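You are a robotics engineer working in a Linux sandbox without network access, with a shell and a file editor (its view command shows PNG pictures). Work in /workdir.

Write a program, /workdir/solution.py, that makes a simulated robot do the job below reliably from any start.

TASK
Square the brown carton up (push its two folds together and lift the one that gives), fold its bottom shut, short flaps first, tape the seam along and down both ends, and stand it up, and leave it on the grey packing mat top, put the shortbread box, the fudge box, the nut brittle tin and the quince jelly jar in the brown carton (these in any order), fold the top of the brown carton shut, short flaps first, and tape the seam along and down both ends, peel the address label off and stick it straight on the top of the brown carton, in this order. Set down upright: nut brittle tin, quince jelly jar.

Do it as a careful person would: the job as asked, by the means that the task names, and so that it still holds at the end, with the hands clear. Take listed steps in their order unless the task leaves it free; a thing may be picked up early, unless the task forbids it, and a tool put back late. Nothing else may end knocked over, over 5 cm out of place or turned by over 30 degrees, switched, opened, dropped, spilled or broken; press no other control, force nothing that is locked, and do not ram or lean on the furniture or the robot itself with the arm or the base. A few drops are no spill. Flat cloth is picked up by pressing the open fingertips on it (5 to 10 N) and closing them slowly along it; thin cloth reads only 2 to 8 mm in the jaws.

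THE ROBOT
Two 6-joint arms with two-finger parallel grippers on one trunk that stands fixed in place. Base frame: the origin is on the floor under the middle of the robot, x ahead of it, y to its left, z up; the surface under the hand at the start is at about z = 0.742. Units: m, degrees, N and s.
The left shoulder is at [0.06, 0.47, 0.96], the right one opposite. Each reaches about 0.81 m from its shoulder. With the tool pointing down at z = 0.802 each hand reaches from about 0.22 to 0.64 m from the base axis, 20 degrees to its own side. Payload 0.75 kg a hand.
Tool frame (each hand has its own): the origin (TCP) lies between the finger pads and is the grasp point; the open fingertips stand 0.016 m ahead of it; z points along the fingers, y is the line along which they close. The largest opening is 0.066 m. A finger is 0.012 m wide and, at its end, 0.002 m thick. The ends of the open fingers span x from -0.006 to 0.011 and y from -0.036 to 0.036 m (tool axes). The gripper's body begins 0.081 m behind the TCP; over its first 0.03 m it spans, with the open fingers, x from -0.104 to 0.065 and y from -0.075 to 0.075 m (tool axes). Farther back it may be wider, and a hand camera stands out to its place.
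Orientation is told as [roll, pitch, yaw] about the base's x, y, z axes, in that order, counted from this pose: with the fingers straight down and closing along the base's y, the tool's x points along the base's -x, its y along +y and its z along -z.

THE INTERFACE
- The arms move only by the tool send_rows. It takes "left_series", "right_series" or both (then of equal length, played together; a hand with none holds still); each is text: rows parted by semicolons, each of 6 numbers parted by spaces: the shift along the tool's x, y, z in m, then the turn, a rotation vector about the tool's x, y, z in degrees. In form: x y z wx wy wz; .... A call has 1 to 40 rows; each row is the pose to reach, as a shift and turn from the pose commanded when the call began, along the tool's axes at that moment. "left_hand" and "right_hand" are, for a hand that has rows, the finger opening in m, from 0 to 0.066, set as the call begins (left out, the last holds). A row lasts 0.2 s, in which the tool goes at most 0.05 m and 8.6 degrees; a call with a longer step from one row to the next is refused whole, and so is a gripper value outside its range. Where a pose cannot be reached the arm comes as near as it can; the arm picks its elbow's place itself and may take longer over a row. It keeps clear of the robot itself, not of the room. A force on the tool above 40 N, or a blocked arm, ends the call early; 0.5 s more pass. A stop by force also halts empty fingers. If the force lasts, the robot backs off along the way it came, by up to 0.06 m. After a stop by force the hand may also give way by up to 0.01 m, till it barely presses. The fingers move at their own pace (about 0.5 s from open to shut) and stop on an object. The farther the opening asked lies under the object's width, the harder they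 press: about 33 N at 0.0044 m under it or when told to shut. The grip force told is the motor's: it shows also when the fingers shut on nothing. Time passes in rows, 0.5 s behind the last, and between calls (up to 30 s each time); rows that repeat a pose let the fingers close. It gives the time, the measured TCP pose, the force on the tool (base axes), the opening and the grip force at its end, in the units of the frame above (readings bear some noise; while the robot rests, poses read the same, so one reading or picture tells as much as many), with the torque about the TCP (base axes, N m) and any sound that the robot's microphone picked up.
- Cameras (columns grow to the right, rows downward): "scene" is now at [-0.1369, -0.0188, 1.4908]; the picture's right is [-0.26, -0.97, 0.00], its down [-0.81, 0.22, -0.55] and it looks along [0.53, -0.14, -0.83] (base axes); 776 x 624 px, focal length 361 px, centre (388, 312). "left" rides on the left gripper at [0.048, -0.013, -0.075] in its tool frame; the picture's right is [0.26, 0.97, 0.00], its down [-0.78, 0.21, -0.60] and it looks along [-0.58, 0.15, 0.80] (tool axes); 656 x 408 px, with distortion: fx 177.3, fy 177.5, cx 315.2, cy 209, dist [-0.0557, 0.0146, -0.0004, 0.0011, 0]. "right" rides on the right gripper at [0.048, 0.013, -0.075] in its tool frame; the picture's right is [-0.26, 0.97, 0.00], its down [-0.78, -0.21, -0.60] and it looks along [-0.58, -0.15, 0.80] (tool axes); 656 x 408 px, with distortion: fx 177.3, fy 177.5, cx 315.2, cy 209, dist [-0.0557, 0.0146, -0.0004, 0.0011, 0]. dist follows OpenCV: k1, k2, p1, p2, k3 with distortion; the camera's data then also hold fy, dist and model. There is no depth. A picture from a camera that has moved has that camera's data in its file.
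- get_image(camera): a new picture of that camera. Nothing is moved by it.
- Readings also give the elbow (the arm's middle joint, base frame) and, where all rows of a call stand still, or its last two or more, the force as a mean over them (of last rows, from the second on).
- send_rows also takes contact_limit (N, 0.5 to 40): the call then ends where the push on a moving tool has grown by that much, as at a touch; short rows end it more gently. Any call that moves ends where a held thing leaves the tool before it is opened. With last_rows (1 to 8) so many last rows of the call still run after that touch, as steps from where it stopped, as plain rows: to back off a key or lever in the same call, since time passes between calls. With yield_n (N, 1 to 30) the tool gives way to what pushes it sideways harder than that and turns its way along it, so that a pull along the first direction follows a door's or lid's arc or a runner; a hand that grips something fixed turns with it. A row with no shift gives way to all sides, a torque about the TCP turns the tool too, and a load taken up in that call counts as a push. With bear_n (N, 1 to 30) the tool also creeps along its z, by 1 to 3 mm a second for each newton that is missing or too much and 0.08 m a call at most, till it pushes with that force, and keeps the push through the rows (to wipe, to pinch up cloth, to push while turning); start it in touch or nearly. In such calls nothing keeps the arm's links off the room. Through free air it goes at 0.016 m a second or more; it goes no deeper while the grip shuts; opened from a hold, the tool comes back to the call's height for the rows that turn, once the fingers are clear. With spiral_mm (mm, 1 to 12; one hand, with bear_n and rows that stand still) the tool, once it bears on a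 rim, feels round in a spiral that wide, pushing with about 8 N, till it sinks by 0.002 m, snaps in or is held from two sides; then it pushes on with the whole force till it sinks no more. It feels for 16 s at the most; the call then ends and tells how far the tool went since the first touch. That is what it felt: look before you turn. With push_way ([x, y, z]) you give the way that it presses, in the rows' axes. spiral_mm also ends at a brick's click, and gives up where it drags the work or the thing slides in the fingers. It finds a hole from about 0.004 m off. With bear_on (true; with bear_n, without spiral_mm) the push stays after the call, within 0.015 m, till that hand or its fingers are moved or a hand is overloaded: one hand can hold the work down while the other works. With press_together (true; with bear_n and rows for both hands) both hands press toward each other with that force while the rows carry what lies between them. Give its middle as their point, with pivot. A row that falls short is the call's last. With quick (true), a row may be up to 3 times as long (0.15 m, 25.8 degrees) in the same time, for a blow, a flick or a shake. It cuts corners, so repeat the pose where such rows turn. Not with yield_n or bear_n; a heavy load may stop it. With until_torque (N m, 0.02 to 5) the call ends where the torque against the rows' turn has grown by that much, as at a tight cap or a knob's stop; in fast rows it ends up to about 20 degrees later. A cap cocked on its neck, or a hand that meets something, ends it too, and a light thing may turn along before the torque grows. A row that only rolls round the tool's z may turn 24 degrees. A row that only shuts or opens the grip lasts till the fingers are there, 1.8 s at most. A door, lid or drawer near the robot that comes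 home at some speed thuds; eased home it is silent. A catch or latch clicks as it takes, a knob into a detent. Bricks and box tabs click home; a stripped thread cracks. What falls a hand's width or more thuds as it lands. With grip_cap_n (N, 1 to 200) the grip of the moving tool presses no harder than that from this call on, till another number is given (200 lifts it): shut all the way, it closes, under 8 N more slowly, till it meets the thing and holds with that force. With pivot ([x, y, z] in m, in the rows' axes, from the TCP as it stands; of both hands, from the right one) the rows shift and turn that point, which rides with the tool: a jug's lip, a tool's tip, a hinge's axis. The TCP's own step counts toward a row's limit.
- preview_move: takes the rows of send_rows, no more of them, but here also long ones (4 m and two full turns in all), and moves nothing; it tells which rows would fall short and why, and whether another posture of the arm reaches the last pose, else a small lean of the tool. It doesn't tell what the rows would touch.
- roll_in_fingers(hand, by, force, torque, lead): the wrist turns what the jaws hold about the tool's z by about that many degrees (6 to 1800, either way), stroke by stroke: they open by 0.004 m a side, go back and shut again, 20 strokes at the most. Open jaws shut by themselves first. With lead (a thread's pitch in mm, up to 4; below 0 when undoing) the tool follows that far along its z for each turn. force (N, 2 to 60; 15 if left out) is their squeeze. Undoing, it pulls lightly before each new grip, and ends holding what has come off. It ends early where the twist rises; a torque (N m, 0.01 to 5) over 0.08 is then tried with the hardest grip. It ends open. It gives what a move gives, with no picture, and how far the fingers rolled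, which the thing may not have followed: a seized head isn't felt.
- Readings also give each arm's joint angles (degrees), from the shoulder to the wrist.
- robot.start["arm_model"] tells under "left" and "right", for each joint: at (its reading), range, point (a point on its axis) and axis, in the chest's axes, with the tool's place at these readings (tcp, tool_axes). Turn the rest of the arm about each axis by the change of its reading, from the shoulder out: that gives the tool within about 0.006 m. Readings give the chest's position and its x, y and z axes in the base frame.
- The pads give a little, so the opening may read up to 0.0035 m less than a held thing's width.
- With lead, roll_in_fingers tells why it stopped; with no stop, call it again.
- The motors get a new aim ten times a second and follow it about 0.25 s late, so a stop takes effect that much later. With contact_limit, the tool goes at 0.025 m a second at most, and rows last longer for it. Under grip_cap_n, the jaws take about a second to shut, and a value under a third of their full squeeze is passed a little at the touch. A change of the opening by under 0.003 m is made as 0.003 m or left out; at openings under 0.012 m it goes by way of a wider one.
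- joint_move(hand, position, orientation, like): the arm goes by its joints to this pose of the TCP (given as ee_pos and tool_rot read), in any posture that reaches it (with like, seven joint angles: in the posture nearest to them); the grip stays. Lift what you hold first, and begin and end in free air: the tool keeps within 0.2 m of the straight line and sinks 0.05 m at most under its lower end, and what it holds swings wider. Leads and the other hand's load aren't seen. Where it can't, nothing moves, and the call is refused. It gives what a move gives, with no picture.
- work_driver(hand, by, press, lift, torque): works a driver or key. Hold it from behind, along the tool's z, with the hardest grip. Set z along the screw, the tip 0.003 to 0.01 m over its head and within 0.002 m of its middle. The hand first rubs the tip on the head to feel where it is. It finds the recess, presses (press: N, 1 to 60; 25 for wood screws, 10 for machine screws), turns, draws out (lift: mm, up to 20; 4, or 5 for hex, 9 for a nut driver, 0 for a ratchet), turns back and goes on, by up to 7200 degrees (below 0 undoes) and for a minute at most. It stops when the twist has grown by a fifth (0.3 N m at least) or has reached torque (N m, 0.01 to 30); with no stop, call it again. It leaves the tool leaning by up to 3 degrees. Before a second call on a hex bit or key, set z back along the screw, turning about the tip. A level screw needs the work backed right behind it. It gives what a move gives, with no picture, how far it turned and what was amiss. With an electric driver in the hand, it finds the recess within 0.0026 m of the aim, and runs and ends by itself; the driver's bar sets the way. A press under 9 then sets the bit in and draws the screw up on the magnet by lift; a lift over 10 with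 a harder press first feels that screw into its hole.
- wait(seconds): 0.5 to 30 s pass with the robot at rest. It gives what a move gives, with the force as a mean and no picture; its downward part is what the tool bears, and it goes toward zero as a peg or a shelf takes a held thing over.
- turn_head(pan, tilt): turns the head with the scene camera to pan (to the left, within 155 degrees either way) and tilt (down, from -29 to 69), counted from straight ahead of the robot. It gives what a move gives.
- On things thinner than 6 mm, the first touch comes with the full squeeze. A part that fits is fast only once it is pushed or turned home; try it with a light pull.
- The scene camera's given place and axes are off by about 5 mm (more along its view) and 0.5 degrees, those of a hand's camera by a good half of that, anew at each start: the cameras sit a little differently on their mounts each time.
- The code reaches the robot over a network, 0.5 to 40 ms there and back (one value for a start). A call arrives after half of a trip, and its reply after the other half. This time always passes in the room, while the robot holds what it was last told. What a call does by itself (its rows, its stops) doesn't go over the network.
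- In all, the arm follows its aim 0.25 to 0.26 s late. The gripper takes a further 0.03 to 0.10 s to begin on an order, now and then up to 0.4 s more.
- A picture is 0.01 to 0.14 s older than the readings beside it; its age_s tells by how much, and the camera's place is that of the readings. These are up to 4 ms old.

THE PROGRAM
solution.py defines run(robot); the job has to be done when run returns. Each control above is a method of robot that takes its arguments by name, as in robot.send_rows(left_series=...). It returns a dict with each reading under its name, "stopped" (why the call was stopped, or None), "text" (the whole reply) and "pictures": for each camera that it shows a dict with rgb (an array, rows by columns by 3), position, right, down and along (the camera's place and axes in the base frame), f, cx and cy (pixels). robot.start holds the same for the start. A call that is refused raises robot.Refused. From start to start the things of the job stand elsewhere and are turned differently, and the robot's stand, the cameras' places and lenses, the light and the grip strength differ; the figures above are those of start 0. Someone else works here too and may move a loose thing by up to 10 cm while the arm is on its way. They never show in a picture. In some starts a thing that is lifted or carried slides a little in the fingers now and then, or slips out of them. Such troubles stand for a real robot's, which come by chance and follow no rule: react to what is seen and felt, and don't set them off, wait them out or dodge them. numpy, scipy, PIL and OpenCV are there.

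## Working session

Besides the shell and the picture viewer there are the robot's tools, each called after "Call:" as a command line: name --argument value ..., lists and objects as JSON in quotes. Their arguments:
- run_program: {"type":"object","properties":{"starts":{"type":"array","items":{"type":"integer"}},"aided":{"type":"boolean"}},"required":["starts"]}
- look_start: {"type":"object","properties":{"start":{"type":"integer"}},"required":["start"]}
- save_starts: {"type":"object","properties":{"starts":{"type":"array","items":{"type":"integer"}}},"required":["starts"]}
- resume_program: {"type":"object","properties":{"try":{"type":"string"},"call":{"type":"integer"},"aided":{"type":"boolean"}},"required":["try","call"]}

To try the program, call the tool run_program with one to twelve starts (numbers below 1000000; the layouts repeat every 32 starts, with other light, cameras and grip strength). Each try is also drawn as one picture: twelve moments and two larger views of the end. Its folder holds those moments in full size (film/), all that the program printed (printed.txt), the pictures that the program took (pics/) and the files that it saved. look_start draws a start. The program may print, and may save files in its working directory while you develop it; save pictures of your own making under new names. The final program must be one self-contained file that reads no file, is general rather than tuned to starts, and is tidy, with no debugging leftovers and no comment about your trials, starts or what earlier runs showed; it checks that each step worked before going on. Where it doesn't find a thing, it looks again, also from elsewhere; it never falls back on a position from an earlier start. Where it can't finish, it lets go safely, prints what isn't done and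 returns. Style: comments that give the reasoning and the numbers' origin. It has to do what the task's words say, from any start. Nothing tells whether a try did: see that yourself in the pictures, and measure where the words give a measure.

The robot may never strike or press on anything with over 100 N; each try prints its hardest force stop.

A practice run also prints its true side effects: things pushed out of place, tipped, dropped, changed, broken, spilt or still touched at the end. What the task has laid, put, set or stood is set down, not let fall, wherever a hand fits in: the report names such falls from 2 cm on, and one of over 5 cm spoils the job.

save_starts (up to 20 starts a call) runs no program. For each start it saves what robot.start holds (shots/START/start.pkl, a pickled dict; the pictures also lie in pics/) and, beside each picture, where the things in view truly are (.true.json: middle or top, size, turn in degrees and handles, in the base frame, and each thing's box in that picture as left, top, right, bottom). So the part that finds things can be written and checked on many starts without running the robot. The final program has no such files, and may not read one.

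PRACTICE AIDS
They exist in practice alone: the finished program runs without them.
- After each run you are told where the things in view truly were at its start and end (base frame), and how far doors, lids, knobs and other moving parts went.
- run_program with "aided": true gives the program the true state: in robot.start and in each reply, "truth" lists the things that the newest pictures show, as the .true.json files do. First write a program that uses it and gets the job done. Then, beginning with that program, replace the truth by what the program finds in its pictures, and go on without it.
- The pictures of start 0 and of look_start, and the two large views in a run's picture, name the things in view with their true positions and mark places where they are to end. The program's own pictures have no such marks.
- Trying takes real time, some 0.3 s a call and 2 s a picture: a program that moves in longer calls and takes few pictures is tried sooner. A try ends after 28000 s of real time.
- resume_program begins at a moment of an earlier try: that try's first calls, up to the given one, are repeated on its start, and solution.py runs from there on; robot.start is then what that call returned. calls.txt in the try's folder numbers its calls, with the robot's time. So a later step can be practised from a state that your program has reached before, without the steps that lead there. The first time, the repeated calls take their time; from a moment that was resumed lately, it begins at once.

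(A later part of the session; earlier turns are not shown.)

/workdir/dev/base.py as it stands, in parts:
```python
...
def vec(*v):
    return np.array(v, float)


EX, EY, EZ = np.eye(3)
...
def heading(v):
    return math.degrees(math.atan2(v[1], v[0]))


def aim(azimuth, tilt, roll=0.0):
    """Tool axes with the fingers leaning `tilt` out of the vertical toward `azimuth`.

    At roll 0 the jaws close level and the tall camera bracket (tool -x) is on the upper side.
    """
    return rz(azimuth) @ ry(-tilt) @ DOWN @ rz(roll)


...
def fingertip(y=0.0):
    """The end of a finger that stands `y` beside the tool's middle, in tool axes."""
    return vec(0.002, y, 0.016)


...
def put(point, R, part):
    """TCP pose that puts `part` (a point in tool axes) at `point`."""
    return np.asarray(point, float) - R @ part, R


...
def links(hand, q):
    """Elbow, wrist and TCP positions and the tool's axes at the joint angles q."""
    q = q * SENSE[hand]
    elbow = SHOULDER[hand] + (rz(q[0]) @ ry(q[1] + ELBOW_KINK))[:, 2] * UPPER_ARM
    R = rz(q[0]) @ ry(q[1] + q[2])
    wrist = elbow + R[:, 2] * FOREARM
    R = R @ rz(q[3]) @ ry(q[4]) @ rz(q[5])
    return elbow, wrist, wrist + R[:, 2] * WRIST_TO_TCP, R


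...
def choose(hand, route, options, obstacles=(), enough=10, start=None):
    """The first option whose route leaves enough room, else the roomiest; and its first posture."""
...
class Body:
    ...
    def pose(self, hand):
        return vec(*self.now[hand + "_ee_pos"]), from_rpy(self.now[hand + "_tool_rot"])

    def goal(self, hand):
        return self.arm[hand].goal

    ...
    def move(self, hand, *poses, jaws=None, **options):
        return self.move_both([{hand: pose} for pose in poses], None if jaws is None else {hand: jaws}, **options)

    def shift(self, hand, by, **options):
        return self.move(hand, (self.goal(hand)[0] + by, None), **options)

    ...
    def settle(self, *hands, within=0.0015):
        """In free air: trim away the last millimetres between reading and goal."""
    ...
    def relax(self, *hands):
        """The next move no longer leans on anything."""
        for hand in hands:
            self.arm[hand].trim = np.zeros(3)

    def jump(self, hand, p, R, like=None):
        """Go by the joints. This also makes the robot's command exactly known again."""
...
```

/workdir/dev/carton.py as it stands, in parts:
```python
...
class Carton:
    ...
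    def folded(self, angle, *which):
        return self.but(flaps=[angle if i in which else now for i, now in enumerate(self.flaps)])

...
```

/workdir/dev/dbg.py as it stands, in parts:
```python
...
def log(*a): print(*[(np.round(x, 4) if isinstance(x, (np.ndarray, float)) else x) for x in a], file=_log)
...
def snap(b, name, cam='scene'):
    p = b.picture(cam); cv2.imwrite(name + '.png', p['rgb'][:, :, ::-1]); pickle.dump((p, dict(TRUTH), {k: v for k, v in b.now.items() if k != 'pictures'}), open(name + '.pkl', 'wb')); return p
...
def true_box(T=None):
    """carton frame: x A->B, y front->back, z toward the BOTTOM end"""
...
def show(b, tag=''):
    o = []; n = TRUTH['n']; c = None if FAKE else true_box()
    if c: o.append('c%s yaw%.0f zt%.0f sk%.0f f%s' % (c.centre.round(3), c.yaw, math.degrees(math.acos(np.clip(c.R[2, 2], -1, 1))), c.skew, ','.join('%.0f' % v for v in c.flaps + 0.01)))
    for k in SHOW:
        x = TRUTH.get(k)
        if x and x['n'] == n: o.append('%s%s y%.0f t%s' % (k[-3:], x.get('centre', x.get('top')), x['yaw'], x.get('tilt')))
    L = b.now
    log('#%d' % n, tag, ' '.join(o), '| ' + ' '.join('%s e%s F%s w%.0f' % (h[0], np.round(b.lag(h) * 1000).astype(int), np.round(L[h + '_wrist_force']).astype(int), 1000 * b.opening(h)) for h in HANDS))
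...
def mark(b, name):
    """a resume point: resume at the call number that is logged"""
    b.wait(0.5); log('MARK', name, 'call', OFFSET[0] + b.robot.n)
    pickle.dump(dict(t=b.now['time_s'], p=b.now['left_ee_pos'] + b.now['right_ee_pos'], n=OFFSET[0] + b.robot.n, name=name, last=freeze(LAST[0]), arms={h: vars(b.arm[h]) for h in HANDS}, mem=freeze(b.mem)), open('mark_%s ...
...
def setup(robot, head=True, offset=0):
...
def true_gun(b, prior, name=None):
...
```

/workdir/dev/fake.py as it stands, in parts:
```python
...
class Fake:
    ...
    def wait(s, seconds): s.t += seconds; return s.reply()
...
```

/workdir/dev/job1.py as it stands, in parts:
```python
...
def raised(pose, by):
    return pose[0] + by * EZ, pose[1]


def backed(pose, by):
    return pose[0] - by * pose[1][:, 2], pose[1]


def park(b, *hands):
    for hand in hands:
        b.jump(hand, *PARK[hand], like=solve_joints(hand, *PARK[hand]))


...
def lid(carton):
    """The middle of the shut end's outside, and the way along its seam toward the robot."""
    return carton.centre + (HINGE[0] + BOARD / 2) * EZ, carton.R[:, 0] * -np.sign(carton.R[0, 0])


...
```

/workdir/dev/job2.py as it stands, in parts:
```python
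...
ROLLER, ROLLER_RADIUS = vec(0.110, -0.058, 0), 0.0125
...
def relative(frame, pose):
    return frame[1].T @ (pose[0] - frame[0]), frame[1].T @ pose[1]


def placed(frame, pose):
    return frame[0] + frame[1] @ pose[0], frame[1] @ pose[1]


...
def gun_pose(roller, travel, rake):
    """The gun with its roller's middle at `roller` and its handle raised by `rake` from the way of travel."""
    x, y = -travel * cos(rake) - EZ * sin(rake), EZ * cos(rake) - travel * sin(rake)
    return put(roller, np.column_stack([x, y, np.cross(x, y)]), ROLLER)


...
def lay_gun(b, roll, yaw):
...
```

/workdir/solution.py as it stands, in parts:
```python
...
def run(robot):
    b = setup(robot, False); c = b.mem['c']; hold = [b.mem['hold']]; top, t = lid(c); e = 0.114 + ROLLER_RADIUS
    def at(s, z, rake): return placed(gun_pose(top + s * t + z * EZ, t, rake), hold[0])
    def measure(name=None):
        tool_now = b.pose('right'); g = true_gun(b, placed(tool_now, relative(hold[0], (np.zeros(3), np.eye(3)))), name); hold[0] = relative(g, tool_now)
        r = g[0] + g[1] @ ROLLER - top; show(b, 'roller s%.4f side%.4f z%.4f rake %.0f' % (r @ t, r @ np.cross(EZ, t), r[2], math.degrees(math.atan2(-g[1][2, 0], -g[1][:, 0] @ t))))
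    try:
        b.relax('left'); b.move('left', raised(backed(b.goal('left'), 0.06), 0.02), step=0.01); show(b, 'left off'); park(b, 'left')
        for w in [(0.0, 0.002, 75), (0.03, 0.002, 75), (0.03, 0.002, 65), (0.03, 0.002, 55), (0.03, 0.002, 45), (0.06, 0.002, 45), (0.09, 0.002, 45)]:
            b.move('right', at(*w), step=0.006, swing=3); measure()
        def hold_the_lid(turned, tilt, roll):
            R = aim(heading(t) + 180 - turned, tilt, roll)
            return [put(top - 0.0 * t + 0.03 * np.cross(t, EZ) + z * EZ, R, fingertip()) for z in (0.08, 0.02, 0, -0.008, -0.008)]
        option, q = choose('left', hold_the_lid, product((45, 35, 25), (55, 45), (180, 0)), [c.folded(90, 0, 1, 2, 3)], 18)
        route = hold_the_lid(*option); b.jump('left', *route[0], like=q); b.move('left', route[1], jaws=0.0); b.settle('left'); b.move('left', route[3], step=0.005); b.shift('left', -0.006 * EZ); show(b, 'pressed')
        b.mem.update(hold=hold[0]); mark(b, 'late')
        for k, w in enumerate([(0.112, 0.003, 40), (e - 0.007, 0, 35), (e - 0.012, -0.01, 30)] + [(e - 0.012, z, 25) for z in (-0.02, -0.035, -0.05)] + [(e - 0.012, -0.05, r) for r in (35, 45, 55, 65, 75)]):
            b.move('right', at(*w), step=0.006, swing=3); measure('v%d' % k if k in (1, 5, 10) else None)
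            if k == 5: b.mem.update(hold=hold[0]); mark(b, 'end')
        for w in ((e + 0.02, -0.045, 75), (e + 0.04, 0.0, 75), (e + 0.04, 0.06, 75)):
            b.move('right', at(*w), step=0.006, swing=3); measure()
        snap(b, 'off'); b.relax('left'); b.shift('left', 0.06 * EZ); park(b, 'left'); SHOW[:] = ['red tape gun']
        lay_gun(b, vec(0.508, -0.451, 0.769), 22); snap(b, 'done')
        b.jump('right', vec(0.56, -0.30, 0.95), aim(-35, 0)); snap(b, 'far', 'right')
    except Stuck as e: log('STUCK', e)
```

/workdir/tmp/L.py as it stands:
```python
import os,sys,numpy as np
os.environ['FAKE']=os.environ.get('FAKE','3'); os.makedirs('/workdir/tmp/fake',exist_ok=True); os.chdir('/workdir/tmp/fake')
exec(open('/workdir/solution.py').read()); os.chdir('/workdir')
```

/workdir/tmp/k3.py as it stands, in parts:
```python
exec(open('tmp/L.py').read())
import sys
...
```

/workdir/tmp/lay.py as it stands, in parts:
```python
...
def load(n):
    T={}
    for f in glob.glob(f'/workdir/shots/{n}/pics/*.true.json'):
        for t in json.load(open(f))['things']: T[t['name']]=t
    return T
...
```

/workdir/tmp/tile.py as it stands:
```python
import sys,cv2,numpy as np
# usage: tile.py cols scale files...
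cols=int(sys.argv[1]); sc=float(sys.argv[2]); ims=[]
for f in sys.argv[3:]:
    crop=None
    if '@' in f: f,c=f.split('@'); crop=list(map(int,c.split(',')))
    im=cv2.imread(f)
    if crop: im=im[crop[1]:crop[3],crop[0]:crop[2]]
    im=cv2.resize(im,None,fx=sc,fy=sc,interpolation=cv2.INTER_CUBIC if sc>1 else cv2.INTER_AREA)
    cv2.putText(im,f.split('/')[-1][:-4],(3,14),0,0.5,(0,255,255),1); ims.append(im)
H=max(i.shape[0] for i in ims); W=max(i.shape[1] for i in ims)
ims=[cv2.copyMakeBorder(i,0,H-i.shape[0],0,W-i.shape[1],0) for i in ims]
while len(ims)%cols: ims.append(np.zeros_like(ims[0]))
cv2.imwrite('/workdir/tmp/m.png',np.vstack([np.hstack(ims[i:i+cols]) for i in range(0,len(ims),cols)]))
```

View /workdir/tmp/m.png

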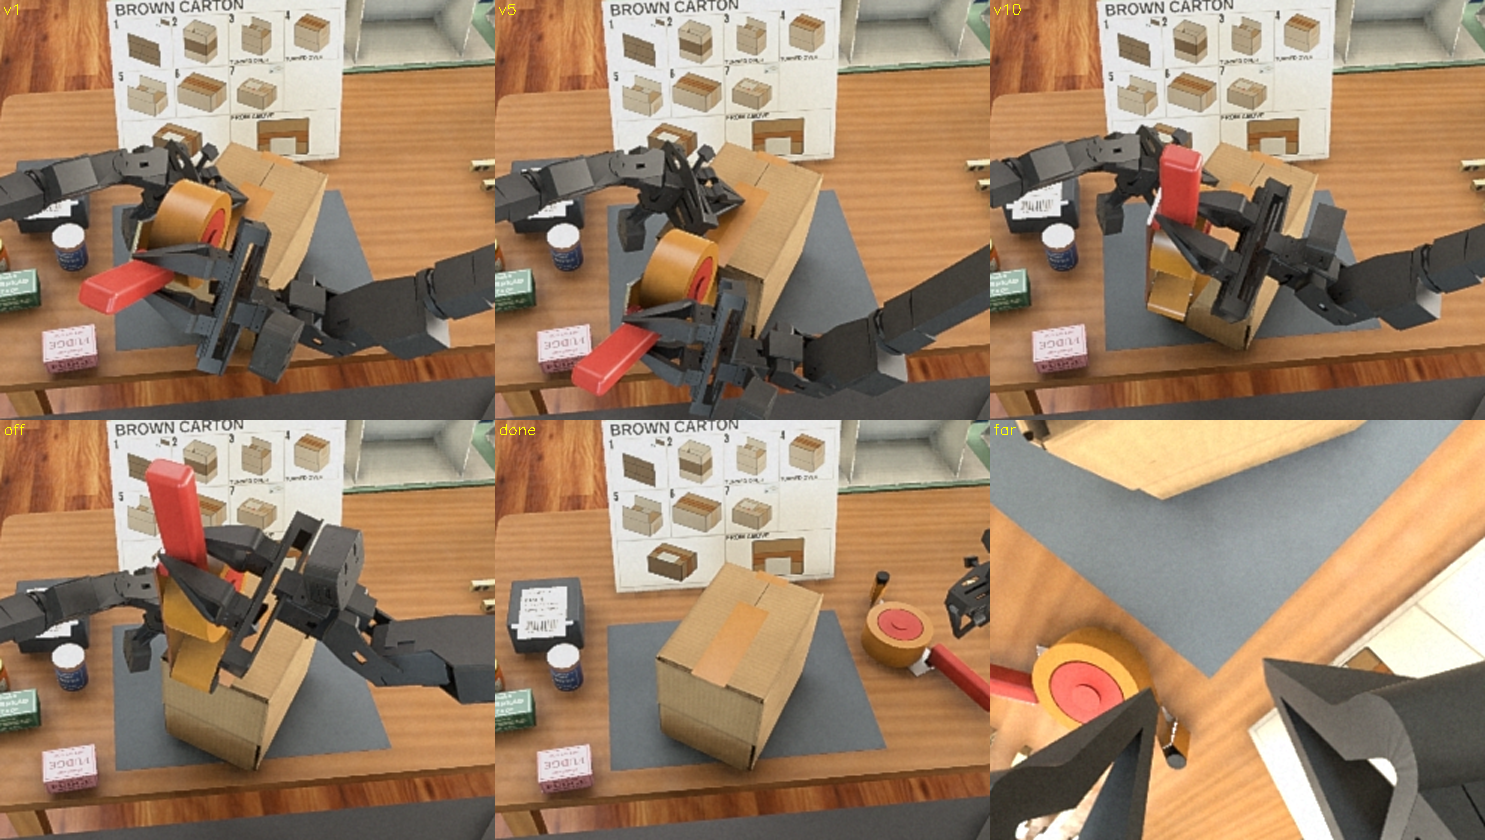

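```bash
cd /workdir && cat > tmp/t1.py <<'EOF'
exec(open('tmp/L.py').read())
def proj(p, X):
    d = np.atleast_2d(X) - p['position']; return np.c_[p['cx'] + p['f'] * (d @ p['right']) / (d @ p['along']), p['cy'] + p['f'] * (d @ p['down']) / (d @ p['along'])]
rows = []
for f in ('runs/034_start4/a2.pkl', 'runs/036_start4/done.pkl'):
    p, T, now = pickle.load(open(f, 'rb')); c = true_box(T); top, t = lid(c); side = np.cross(EZ, t)
    S, W = np.meshgrid(np.arange(-0.13, 0.13, 0.0004), np.arange(-0.05, 0.05, 0.0004))
    uv = proj(p, top + S.reshape(-1, 1) * t + W.reshape(-1, 1) * side).astype('f4').reshape(*S.shape, 2)
    im = cv2.remap(p['rgb'][:, :, ::-1], uv[..., 0], uv[..., 1], cv2.INTER_CUBIC)
    for s in range(-12, 13, 2): cv2.putText(im, str(s), (int((s / 100 + 0.13) / 0.0004) - 5, 245), 0, 0.4, (0, 0, 0))
    rows.append(im)
far = cv2.imread('runs/036_start4/far.png')[:250, :650]
cv2.imwrite('tmp/m.png', np.vstack(rows + [far]))
EOF
python3 tmp/t1.py
```

```text
(no output)
```

View /workdir/tmp/m.png

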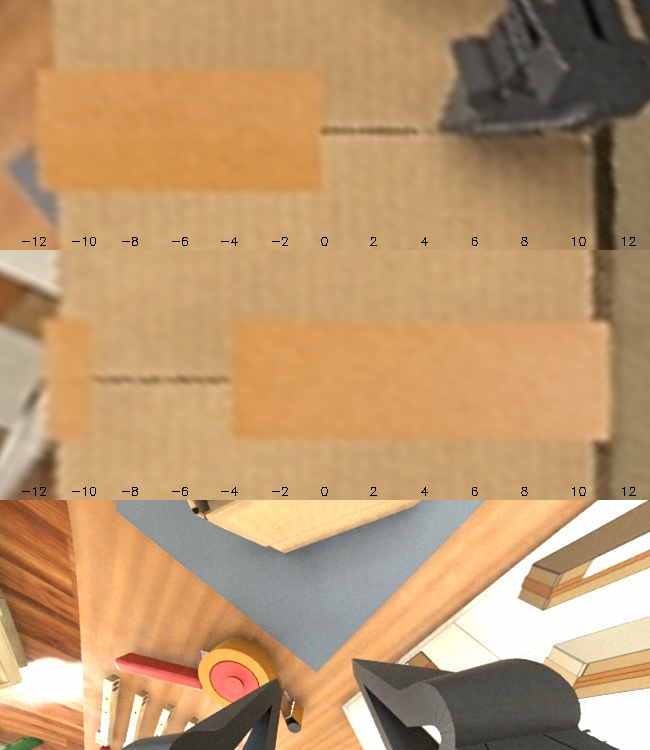

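```bash
cd /workdir && R=runs/035_start4; Q=runs/033_start4; python3 tmp/tile.py 3 3 $R/u2.png@380,170,540,310 $R/u8.png@380,170,540,310 $R/u11.png@380,170,540,310 $R/u14.png@380,170,540,310 $Q/u5.png@380,170,540,310 $Q/u6.png@380,170,540,310; ls runs/036_start4/pics | head -8
```

```text
308_scene.json
308_scene.png
312_scene.json
312_scene.png
314_scene.json
314_scene.png
316_scene.json
316_scene.png
```

View /workdir/tmp/m.png

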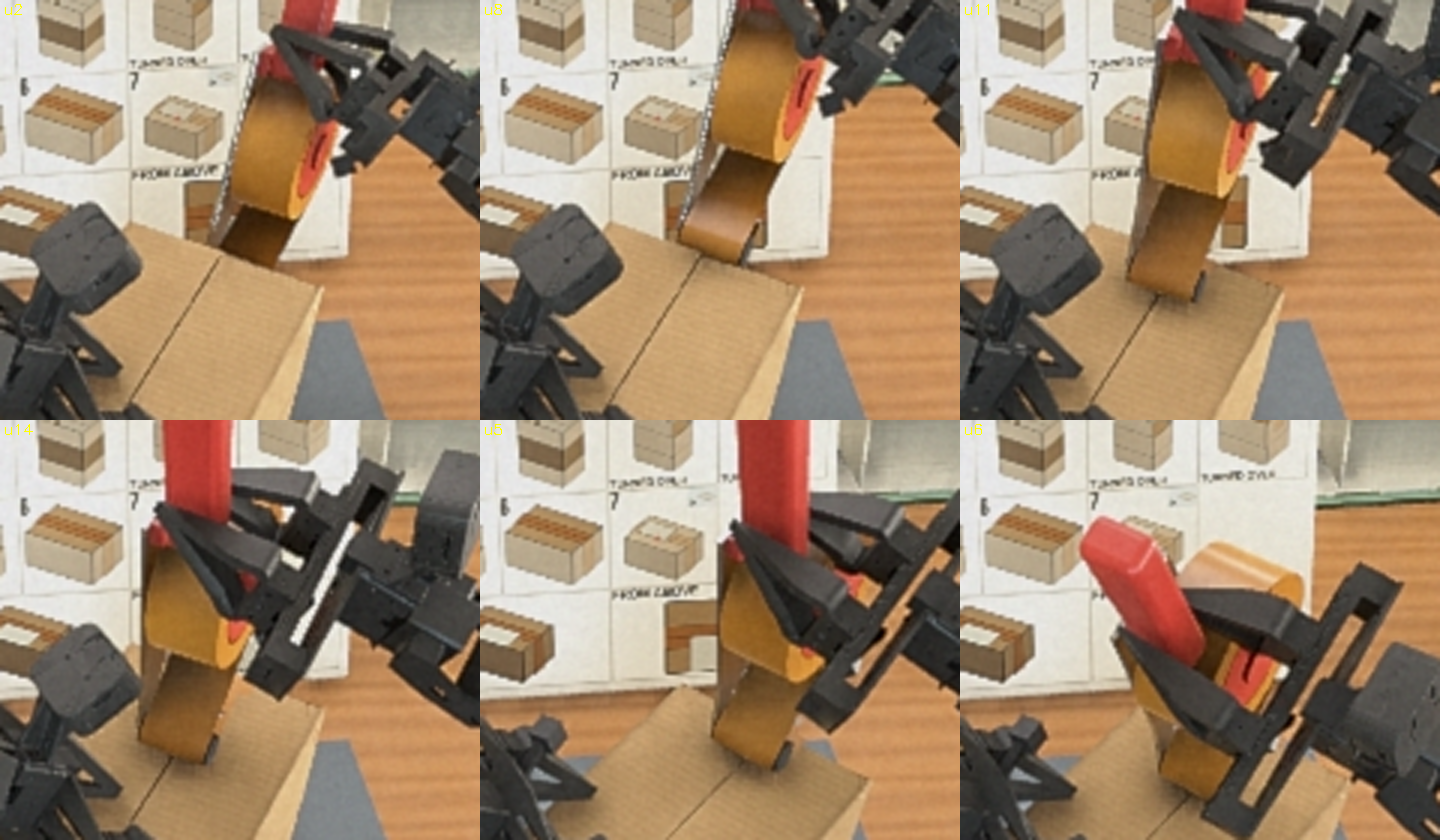

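```bash
cd /workdir
cat > dev/e17.py <<'EOF'


look = true_carton
def run(robot):
    b = setup(robot, False); c = b.mem['c']; hold = [b.mem['hold']]; top, t = lid(c); e = 0.114 + ROLLER_RADIUS; left = np.cross(t, EZ)
    def at(s, z, rake): return placed(gun_pose(top + s * t + z * EZ, t, rake), hold[0])
    def measure(name=None):
        tool_now = b.pose('right'); g = true_gun(b, placed(tool_now, relative(hold[0], (np.zeros(3), np.eye(3)))), name); hold[0] = relative(g, tool_now)
        r = g[0] + g[1] @ ROLLER - top; show(b, 's%.3f y%.3f z%.3f rake %.0f lean %.0f skew %.0f' % (r @ t, r @ left, r[2], math.degrees(math.atan2(-g[1][2, 0], -g[1][:, 0] @ t)), math.degrees(g[1][2, 2]), math.degrees(g[1][:, 2] @ t)))
    def go(*ws):
        for w in ws: b.move('right', at(*w), step=0.006, swing=3); b.wait(0.6); measure()
    try:
        b.shift('left', -0.008 * EZ)
        go((-e - 0.01, -0.055, 118), (-e + 0.015, -0.055, 118), *[(-e + 0.025, z, 118) for z in (-0.055, -0.035, -0.015)], (-e + 0.015, 0, 110), (-0.114, 0, 92))
        go(*[(s, -0.008, 90) for s in (-0.095, -0.07, -0.045)], (-0.04, 0.005, 60))
        b.relax('left'); b.move('left', raised(backed(b.goal('left'), 0.06), 0.02), step=0.01); show(b, 'left off')
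        def hold_the_lid(turned, tilt, roll):
            R = aim(heading(t) + 180 - turned, tilt, roll)
            return [put(top - 0.01 * t + 0.062 * left + z * EZ, R, fingertip()) for z in (0.08, 0.02, 0, -0.008, -0.008)]
        option, q = choose('left', hold_the_lid, product((60, 52, 45), (55, 45), (180, 0)), [c.folded(90, 0, 1, 2, 3)], 12)
        route = hold_the_lid(*option); b.jump('left', *route[0], like=q); b.move('left', route[1], jaws=0.0); b.settle('left'); b.move('left', route[3], step=0.005); b.shift('left', -0.008 * EZ); show(b, 'pressed')
        go(*[(s, 0.009, 60) for s in (-0.02, 0.0, 0.02)], (0.03, 0.004, 25), (0.07, 0.004, 25), (0.11, 0.004, 20))
        b.mem.update(hold=hold[0]); mark(b, 'late')
        go((e - 0.012, -0.003, 10), *[(e - 0.022, z, 5) for z in (-0.015, -0.035, -0.055)])
        b.mem.update(hold=hold[0]); mark(b, 'end')
        go(*[(e - 0.012, -0.055, r) for r in (25, 45, 60, 75)], (e + 0.04, -0.03, 75), (e + 0.04, 0.06, 75))
        snap(b, 'off'); b.relax('left'); b.shift('left', 0.06 * EZ); park(b, 'left')
        lay_gun(b, vec(0.508, -0.451, 0.769), 22); snap(b, 'done')
        b.jump('right', vec(0.59, -0.30, 0.93), aim(90, 0)); snap(b, 'far', 'right')
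    except Stuck as e: log('STUCK', e)
EOF
./mk job1 job2 e17 && MARK=ready python3 dev/fake.py 4 && cut -c1-170 tmp/fake/log.txt | grep -E 'room|STUCK'
```

```text
fake 4 ok: calls 72 time 101
l hold_the_lid room 15 (60, 55, 180) [  44   54   30 -135  -62  -59]
STUCK the right hand cannot reach [ 0.59 -0.3   0.93] [ 18.  46.  44.   0.  91. 288.]
```

```bash
cd /workdir && sed -i "s/b.jump('right', vec(0.59, -0.30, 0.93), aim(90, 0))/b.jump('right', vec(0.59, -0.30, 0.93), aim(90, 0), like=vec(18, 46, 44, 0, 91, -72))/" dev/e17.py && ./mk job1 job2 e17 && MARK=ready python3 dev/fake.py 4 && cut -c1-170 tmp/fake/log.txt | grep -E 'room|STUCK'
```

```text
fake 4 ok: calls 73 time 103
l hold_the_lid room 15 (60, 55, 180) [  44   54   30 -135  -62  -59]
```

Call:
resume_program --try "runs/035_start4" --call 233 --aided true

```text
start 4: the program ran to its end; ended at 342 s after 38 calls; force stops 1, the hardest at 40 N; side effects: parcel gun is still touched; picture: runs/037_start4/film.png
truly, at the start (base frame, m): grey packing mat top top [0.46, -0.16, 0.741], turned -90.0 degrees; shortbread box middle [0.419, 0.221, 0.76], turned -85.0 degrees; brown carton inside top [0.415, -0.085, 0.82], turned -90.0 degrees; fudge box middle [0.31, 0.113, 0.758], turned 94.0 degrees; nut brittle tin middle [0.491, 0.116, 0.771], turned -117.0 degrees; quince jelly jar middle [0.486, 0.243, 0.769], turned -96.0 degrees; address label middle [0.58, 0.15, 0.815], turned -90.0 degrees; brown carton left bottom flap middle [0.375, -0.05, 0.75], turned to 0.0 degrees (shut 90.0, open 0.0); brown carton front bottom flap middle [0.371, -0.085, 0.743], turned to 0.0 degrees (shut 90.0, open 0.0); brown carton back bottom flap middle [0.371, -0.235, 0.752],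 turned to 0.0 degrees (shut 90.0, open 0.0); brown carton left wall middle [0.46, -0.05, 0.75], turned to 2.0 degrees (shut 90.0, open 0.0); brown carton back wall middle [0.46, -0.235, 0.752], turned to 178.0 degrees (shut 90.0, open 0.0); label feeder middle [0.606, 0.15, 0.777], turned -90.0 degrees; brown carton left top flap middle [0.545, -0.05, 0.75], turned to 0.0 degrees (shut 90.0, open 0.0); brown carton front top flap middle [0.549, -0.085, 0.743], turned to 0.0 degrees (shut 90.0, open 0.0)
truly, at the end (base frame, m): brown carton middle [0.373, -0.226, 0.867], turned -33.0 degrees; shortbread box middle [0.419, 0.221, 0.76], turned -85.0 degrees; brown carton inside top [0.414, -0.162, 0.912], turned -33.0 degrees; fudge box middle [0.31, 0.113, 0.758], turned 94.0 degrees; nut brittle tin middle [0.491, 0.116, 0.771], turned -117.0 degrees; quince jelly jar middle [0.486, 0.243, 0.769], turned -96.0 degrees; address label middle [0.58, 0.15, 0.815], turned -90.0 degrees; red tape gun middle [0.392, -0.132, 1.08], turned -53.0 degrees; brown carton back bottom flap middle [0.438, -0.131, 0.918], turned to 91.1 degrees (shut 90.0, open 0.0); brown carton front bottom flap middle [0.393, -0.194, 0.917], turned to 91.0 degrees (shut 90.0, open 0.0); brown carton left bottom flap middle [0.353, -0.122, 0.904], turned to 105.0 degrees (shut 90.0, open 0.0); brown carton back wall middle [0.459, -0.099, 0.868], turned to 91.1 degrees (shut 90.0, open 0.0); brown carton left wall middle [0.322, -0.101, 0.867], turned to 88.9 degrees (shut 90.0, open 0.0); brown carton back top flap middle [0.459, -0.099, 0.779], turned to 1.1 degrees (shut 90.0, open 0.0); brown carton left top flap middle [0.323, -0.1, 0.783], turned to -0.0 degrees (shut 90.0, open 0.0)
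truly, parts that move: brown carton left bottom flap turns from 90 (shut) to 0 (open) degrees: 0 at the start, 0 to 105 on the way, 105 at the end; brown carton front bottom flap turns from 90 (shut) to 0 (open) degrees: 0 at the start, 0 to 91 on the way, 91 at the end; brown carton back bottom flap turns from 90 (shut) to 0 (open) degrees: 0 at the start, -1.3 to 91.2 on the way, 91.1 at the end; brown carton left wall turns from 90 (shut) to 0 (open) degrees: 2 at the start, 2 to 89.1 on the way, 88.9 at the end; brown carton back wall turns from 90 (shut) to 0 (open) degrees: 178 at the start, 90.9 to 178 on the way, 91.1 at the end; brown carton left top flap turns from 90 (shut) to 0 (open) degrees: 0 at the start, 0 to 0 on the way, -0 at the end; brown carton front top flap turns from 90 (shut) to 0 (open) degrees: 0 at the start, 0 to 16 on the way, 10.1 at the end; brown carton right bottom flap turns from 90 (shut) to 0 (open) degrees: 104.2 at the start, 104.1 to 104.2 on the way, 104.1 at the end
```

```bash
cd /workdir && ./lg 70 220 | sed -E 's/ sk[0-9]+ f([0-9]+),[0-9]+,([0-9]+),[^ ]*/ f\1,\2/; s/ w[0-9]+//g'; R=runs/037_start4; python3 tmp/tile.py 2 1.5 $R/done.png@270,150,600,430 $R/far.png@0,0,656,280
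```

```text
== runs/037_start4
resumed /workdir/runs/035_start4/mark_ready.pkl
#5 s-.137 y-.004 z-.054 rake 118 lean 1 skew -1 c[.424 -.151 .868] yaw-33 zt0 f91,91 | l e[3 -3 15] F[1 -1 20] r e[-1 1 3] F[-6 -1 -2]
#8 s-.126 y-.007 z-.055 rake 116 lean 1 skew 2 c[.424 -.151 .868] yaw-33 zt0 f91,91 | l e[3 -3 15] F[1 -1 20] r e[4 -13 3] F[10 -1 -8]
#11 s-.128 y-.008 z-.059 rake 114 lean 1 skew 3 c[.424 -.151 .868] yaw-33 zt0 f91,91 | l e[3 -3 15] F[2 0 21] r e[6 -17 4] F[10 -2 -8]
TEXT 12 heard: rip
#14 s-.126 y-.007 z-.043 rake 114 lean 2 skew 3 c[.422 -.151 .869] yaw-33 zt1 f91,91 | l e[2 -3 15] F[1 0 21] r e[5 -15 1] F[11 -3 -8]
TEXT 15 heard: rip
#17 s-.125 y-.008 z-.022 rake 114 lean 2 skew 3 c[.421 -.15 .869] yaw-33 zt1 f91,91 | l e[2 -4 15] F[0 -1 20] r e[5 -13 2] F[3 -3 -9]
#20 s-.125 y-.008 z-.002 rake 108 lean 1 skew -0 c[.422 -.151 .869] yaw-33 zt1 f91,91 | l e[1 -4 15] F[0 0 20] r e[4 -9 1] F[3 -2 -8]
TEXT 21 heard: rip
#23 s-.119 y-.003 z.006 rake 92 lean -0 skew 1 c[.423 -.151 .868] yaw-33 zt0 f91,91 | l e[1 -3 15] F[2 0 21] r e[4 -6 4] F[10 0 -6]
#26 s-.118 y-.005 z.007 rake 88 lean -1 skew 1 c[.423 -.151 .868] yaw-33 zt0 f91,91 | l e[1 -3 15] F[1 0 19] r e[7 -16 15] F[11 -2 0]
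#29 s-.119 y-.003 z.008 rake 81 lean -2 skew 7 c[.423 -.151 .868] yaw-33 zt0 f91,91 | l e[1 -3 15] F[1 0 21] r e[9 -18 19] F[9 -2 2]
#32 s-.119 y-.004 z.008 rake 76 lean -3 skew 7 c[.423 -.152 .868] yaw-33 zt0 f91,91 | l e[1 -3 15] F[1 0 20] r e[12 -23 21] F[9 -3 2]
TEXT 33 heard: rip, rip
#35 s.009 y-.005 z.012 rake 74 lean 1 skew -0 c[.423 -.152 .868] yaw-33 zt0 f91,91 | l e[1 -3 15] F[0 0 21] r e[1 -1 12] F[6 4 -1]
#36 left off c[.423 -.152 .868] yaw-33 zt0 f91,91 | l e[-1 0 -1] F[6 -6 -3] r e[1 -1 12] F[4 2 -1]
l hold_the_lid room 15 (60, 55, 180) [44 54 30 -135 -62 -59]
STOP 37 stopped (left hand): the arm was blocked; the commanded pose is now the measured one
TEXT 37 heard: snap, rip
TEXT 37 stopped (left hand): the arm was blocked; the commanded pose is now the measured one
STOP 38 stopped (left hand): the force on the tool passed its limit at 40 N (the readings are from after the stop) (ha
TEXT 38 stopped (left hand): the force on the tool passed its limit at 40 N (the readings are from after the stop) (hand on the other arm); the commanded pose is now th
STUCK the left arm finds no way to [.467 -.091 1.008][ WARN:0@0.008] global loadsave.cpp:275 findDecoder imread_('runs/037_start4/done.png'): can't open/read file: check file path/integrity
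Traceback (most recent call last):
  File "/workdir/tmp/tile.py", line 8, in <module>
    if crop: im=im[crop[1]:crop[3],crop[0]:crop[2]]
                ~~^^^^^^^^^^^^^^^^^^^^^^^^^^^^^^^^^
TypeError: 'NoneType' object is not subscriptable
```

View /workdir/tmp/m.png

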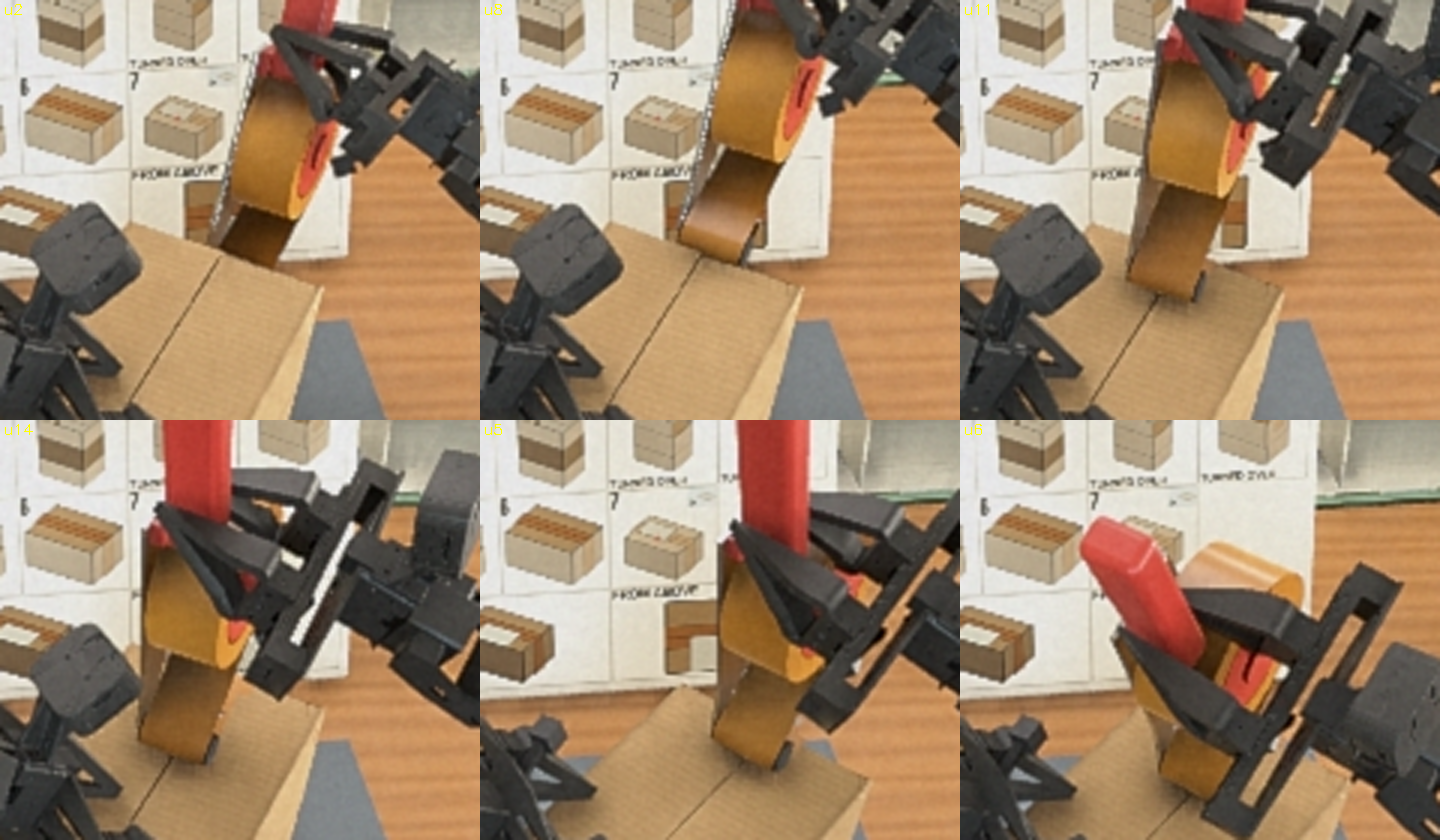

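```bash
cd /workdir && ls && wc -l dev/*.py
```

```text
__pycache__
dev
lg
mk
pics
runs
shots
solution.py
start0
tmp
  473 dev/base.py
   76 dev/carton.py
  113 dev/dbg.py
   16 dev/e1.py
   15 dev/e10.py
   20 dev/e11.py
   10 dev/e12.py
   10 dev/e13.py
   12 dev/e14.py
   26 dev/e15.py
   22 dev/e16.py
   30 dev/e17.py
   11 dev/e2.py
   20 dev/e3.py
   33 dev/e4.py
   24 dev/e5.py
   61 dev/e6.py
   56 dev/e7.py
   37 dev/e8.py
   40 dev/e9.py
   41 dev/fake.py
  286 dev/job1.py
   63 dev/job2.py
   34 dev/kin.py
   83 dev/lib0.py
 1612 total
```

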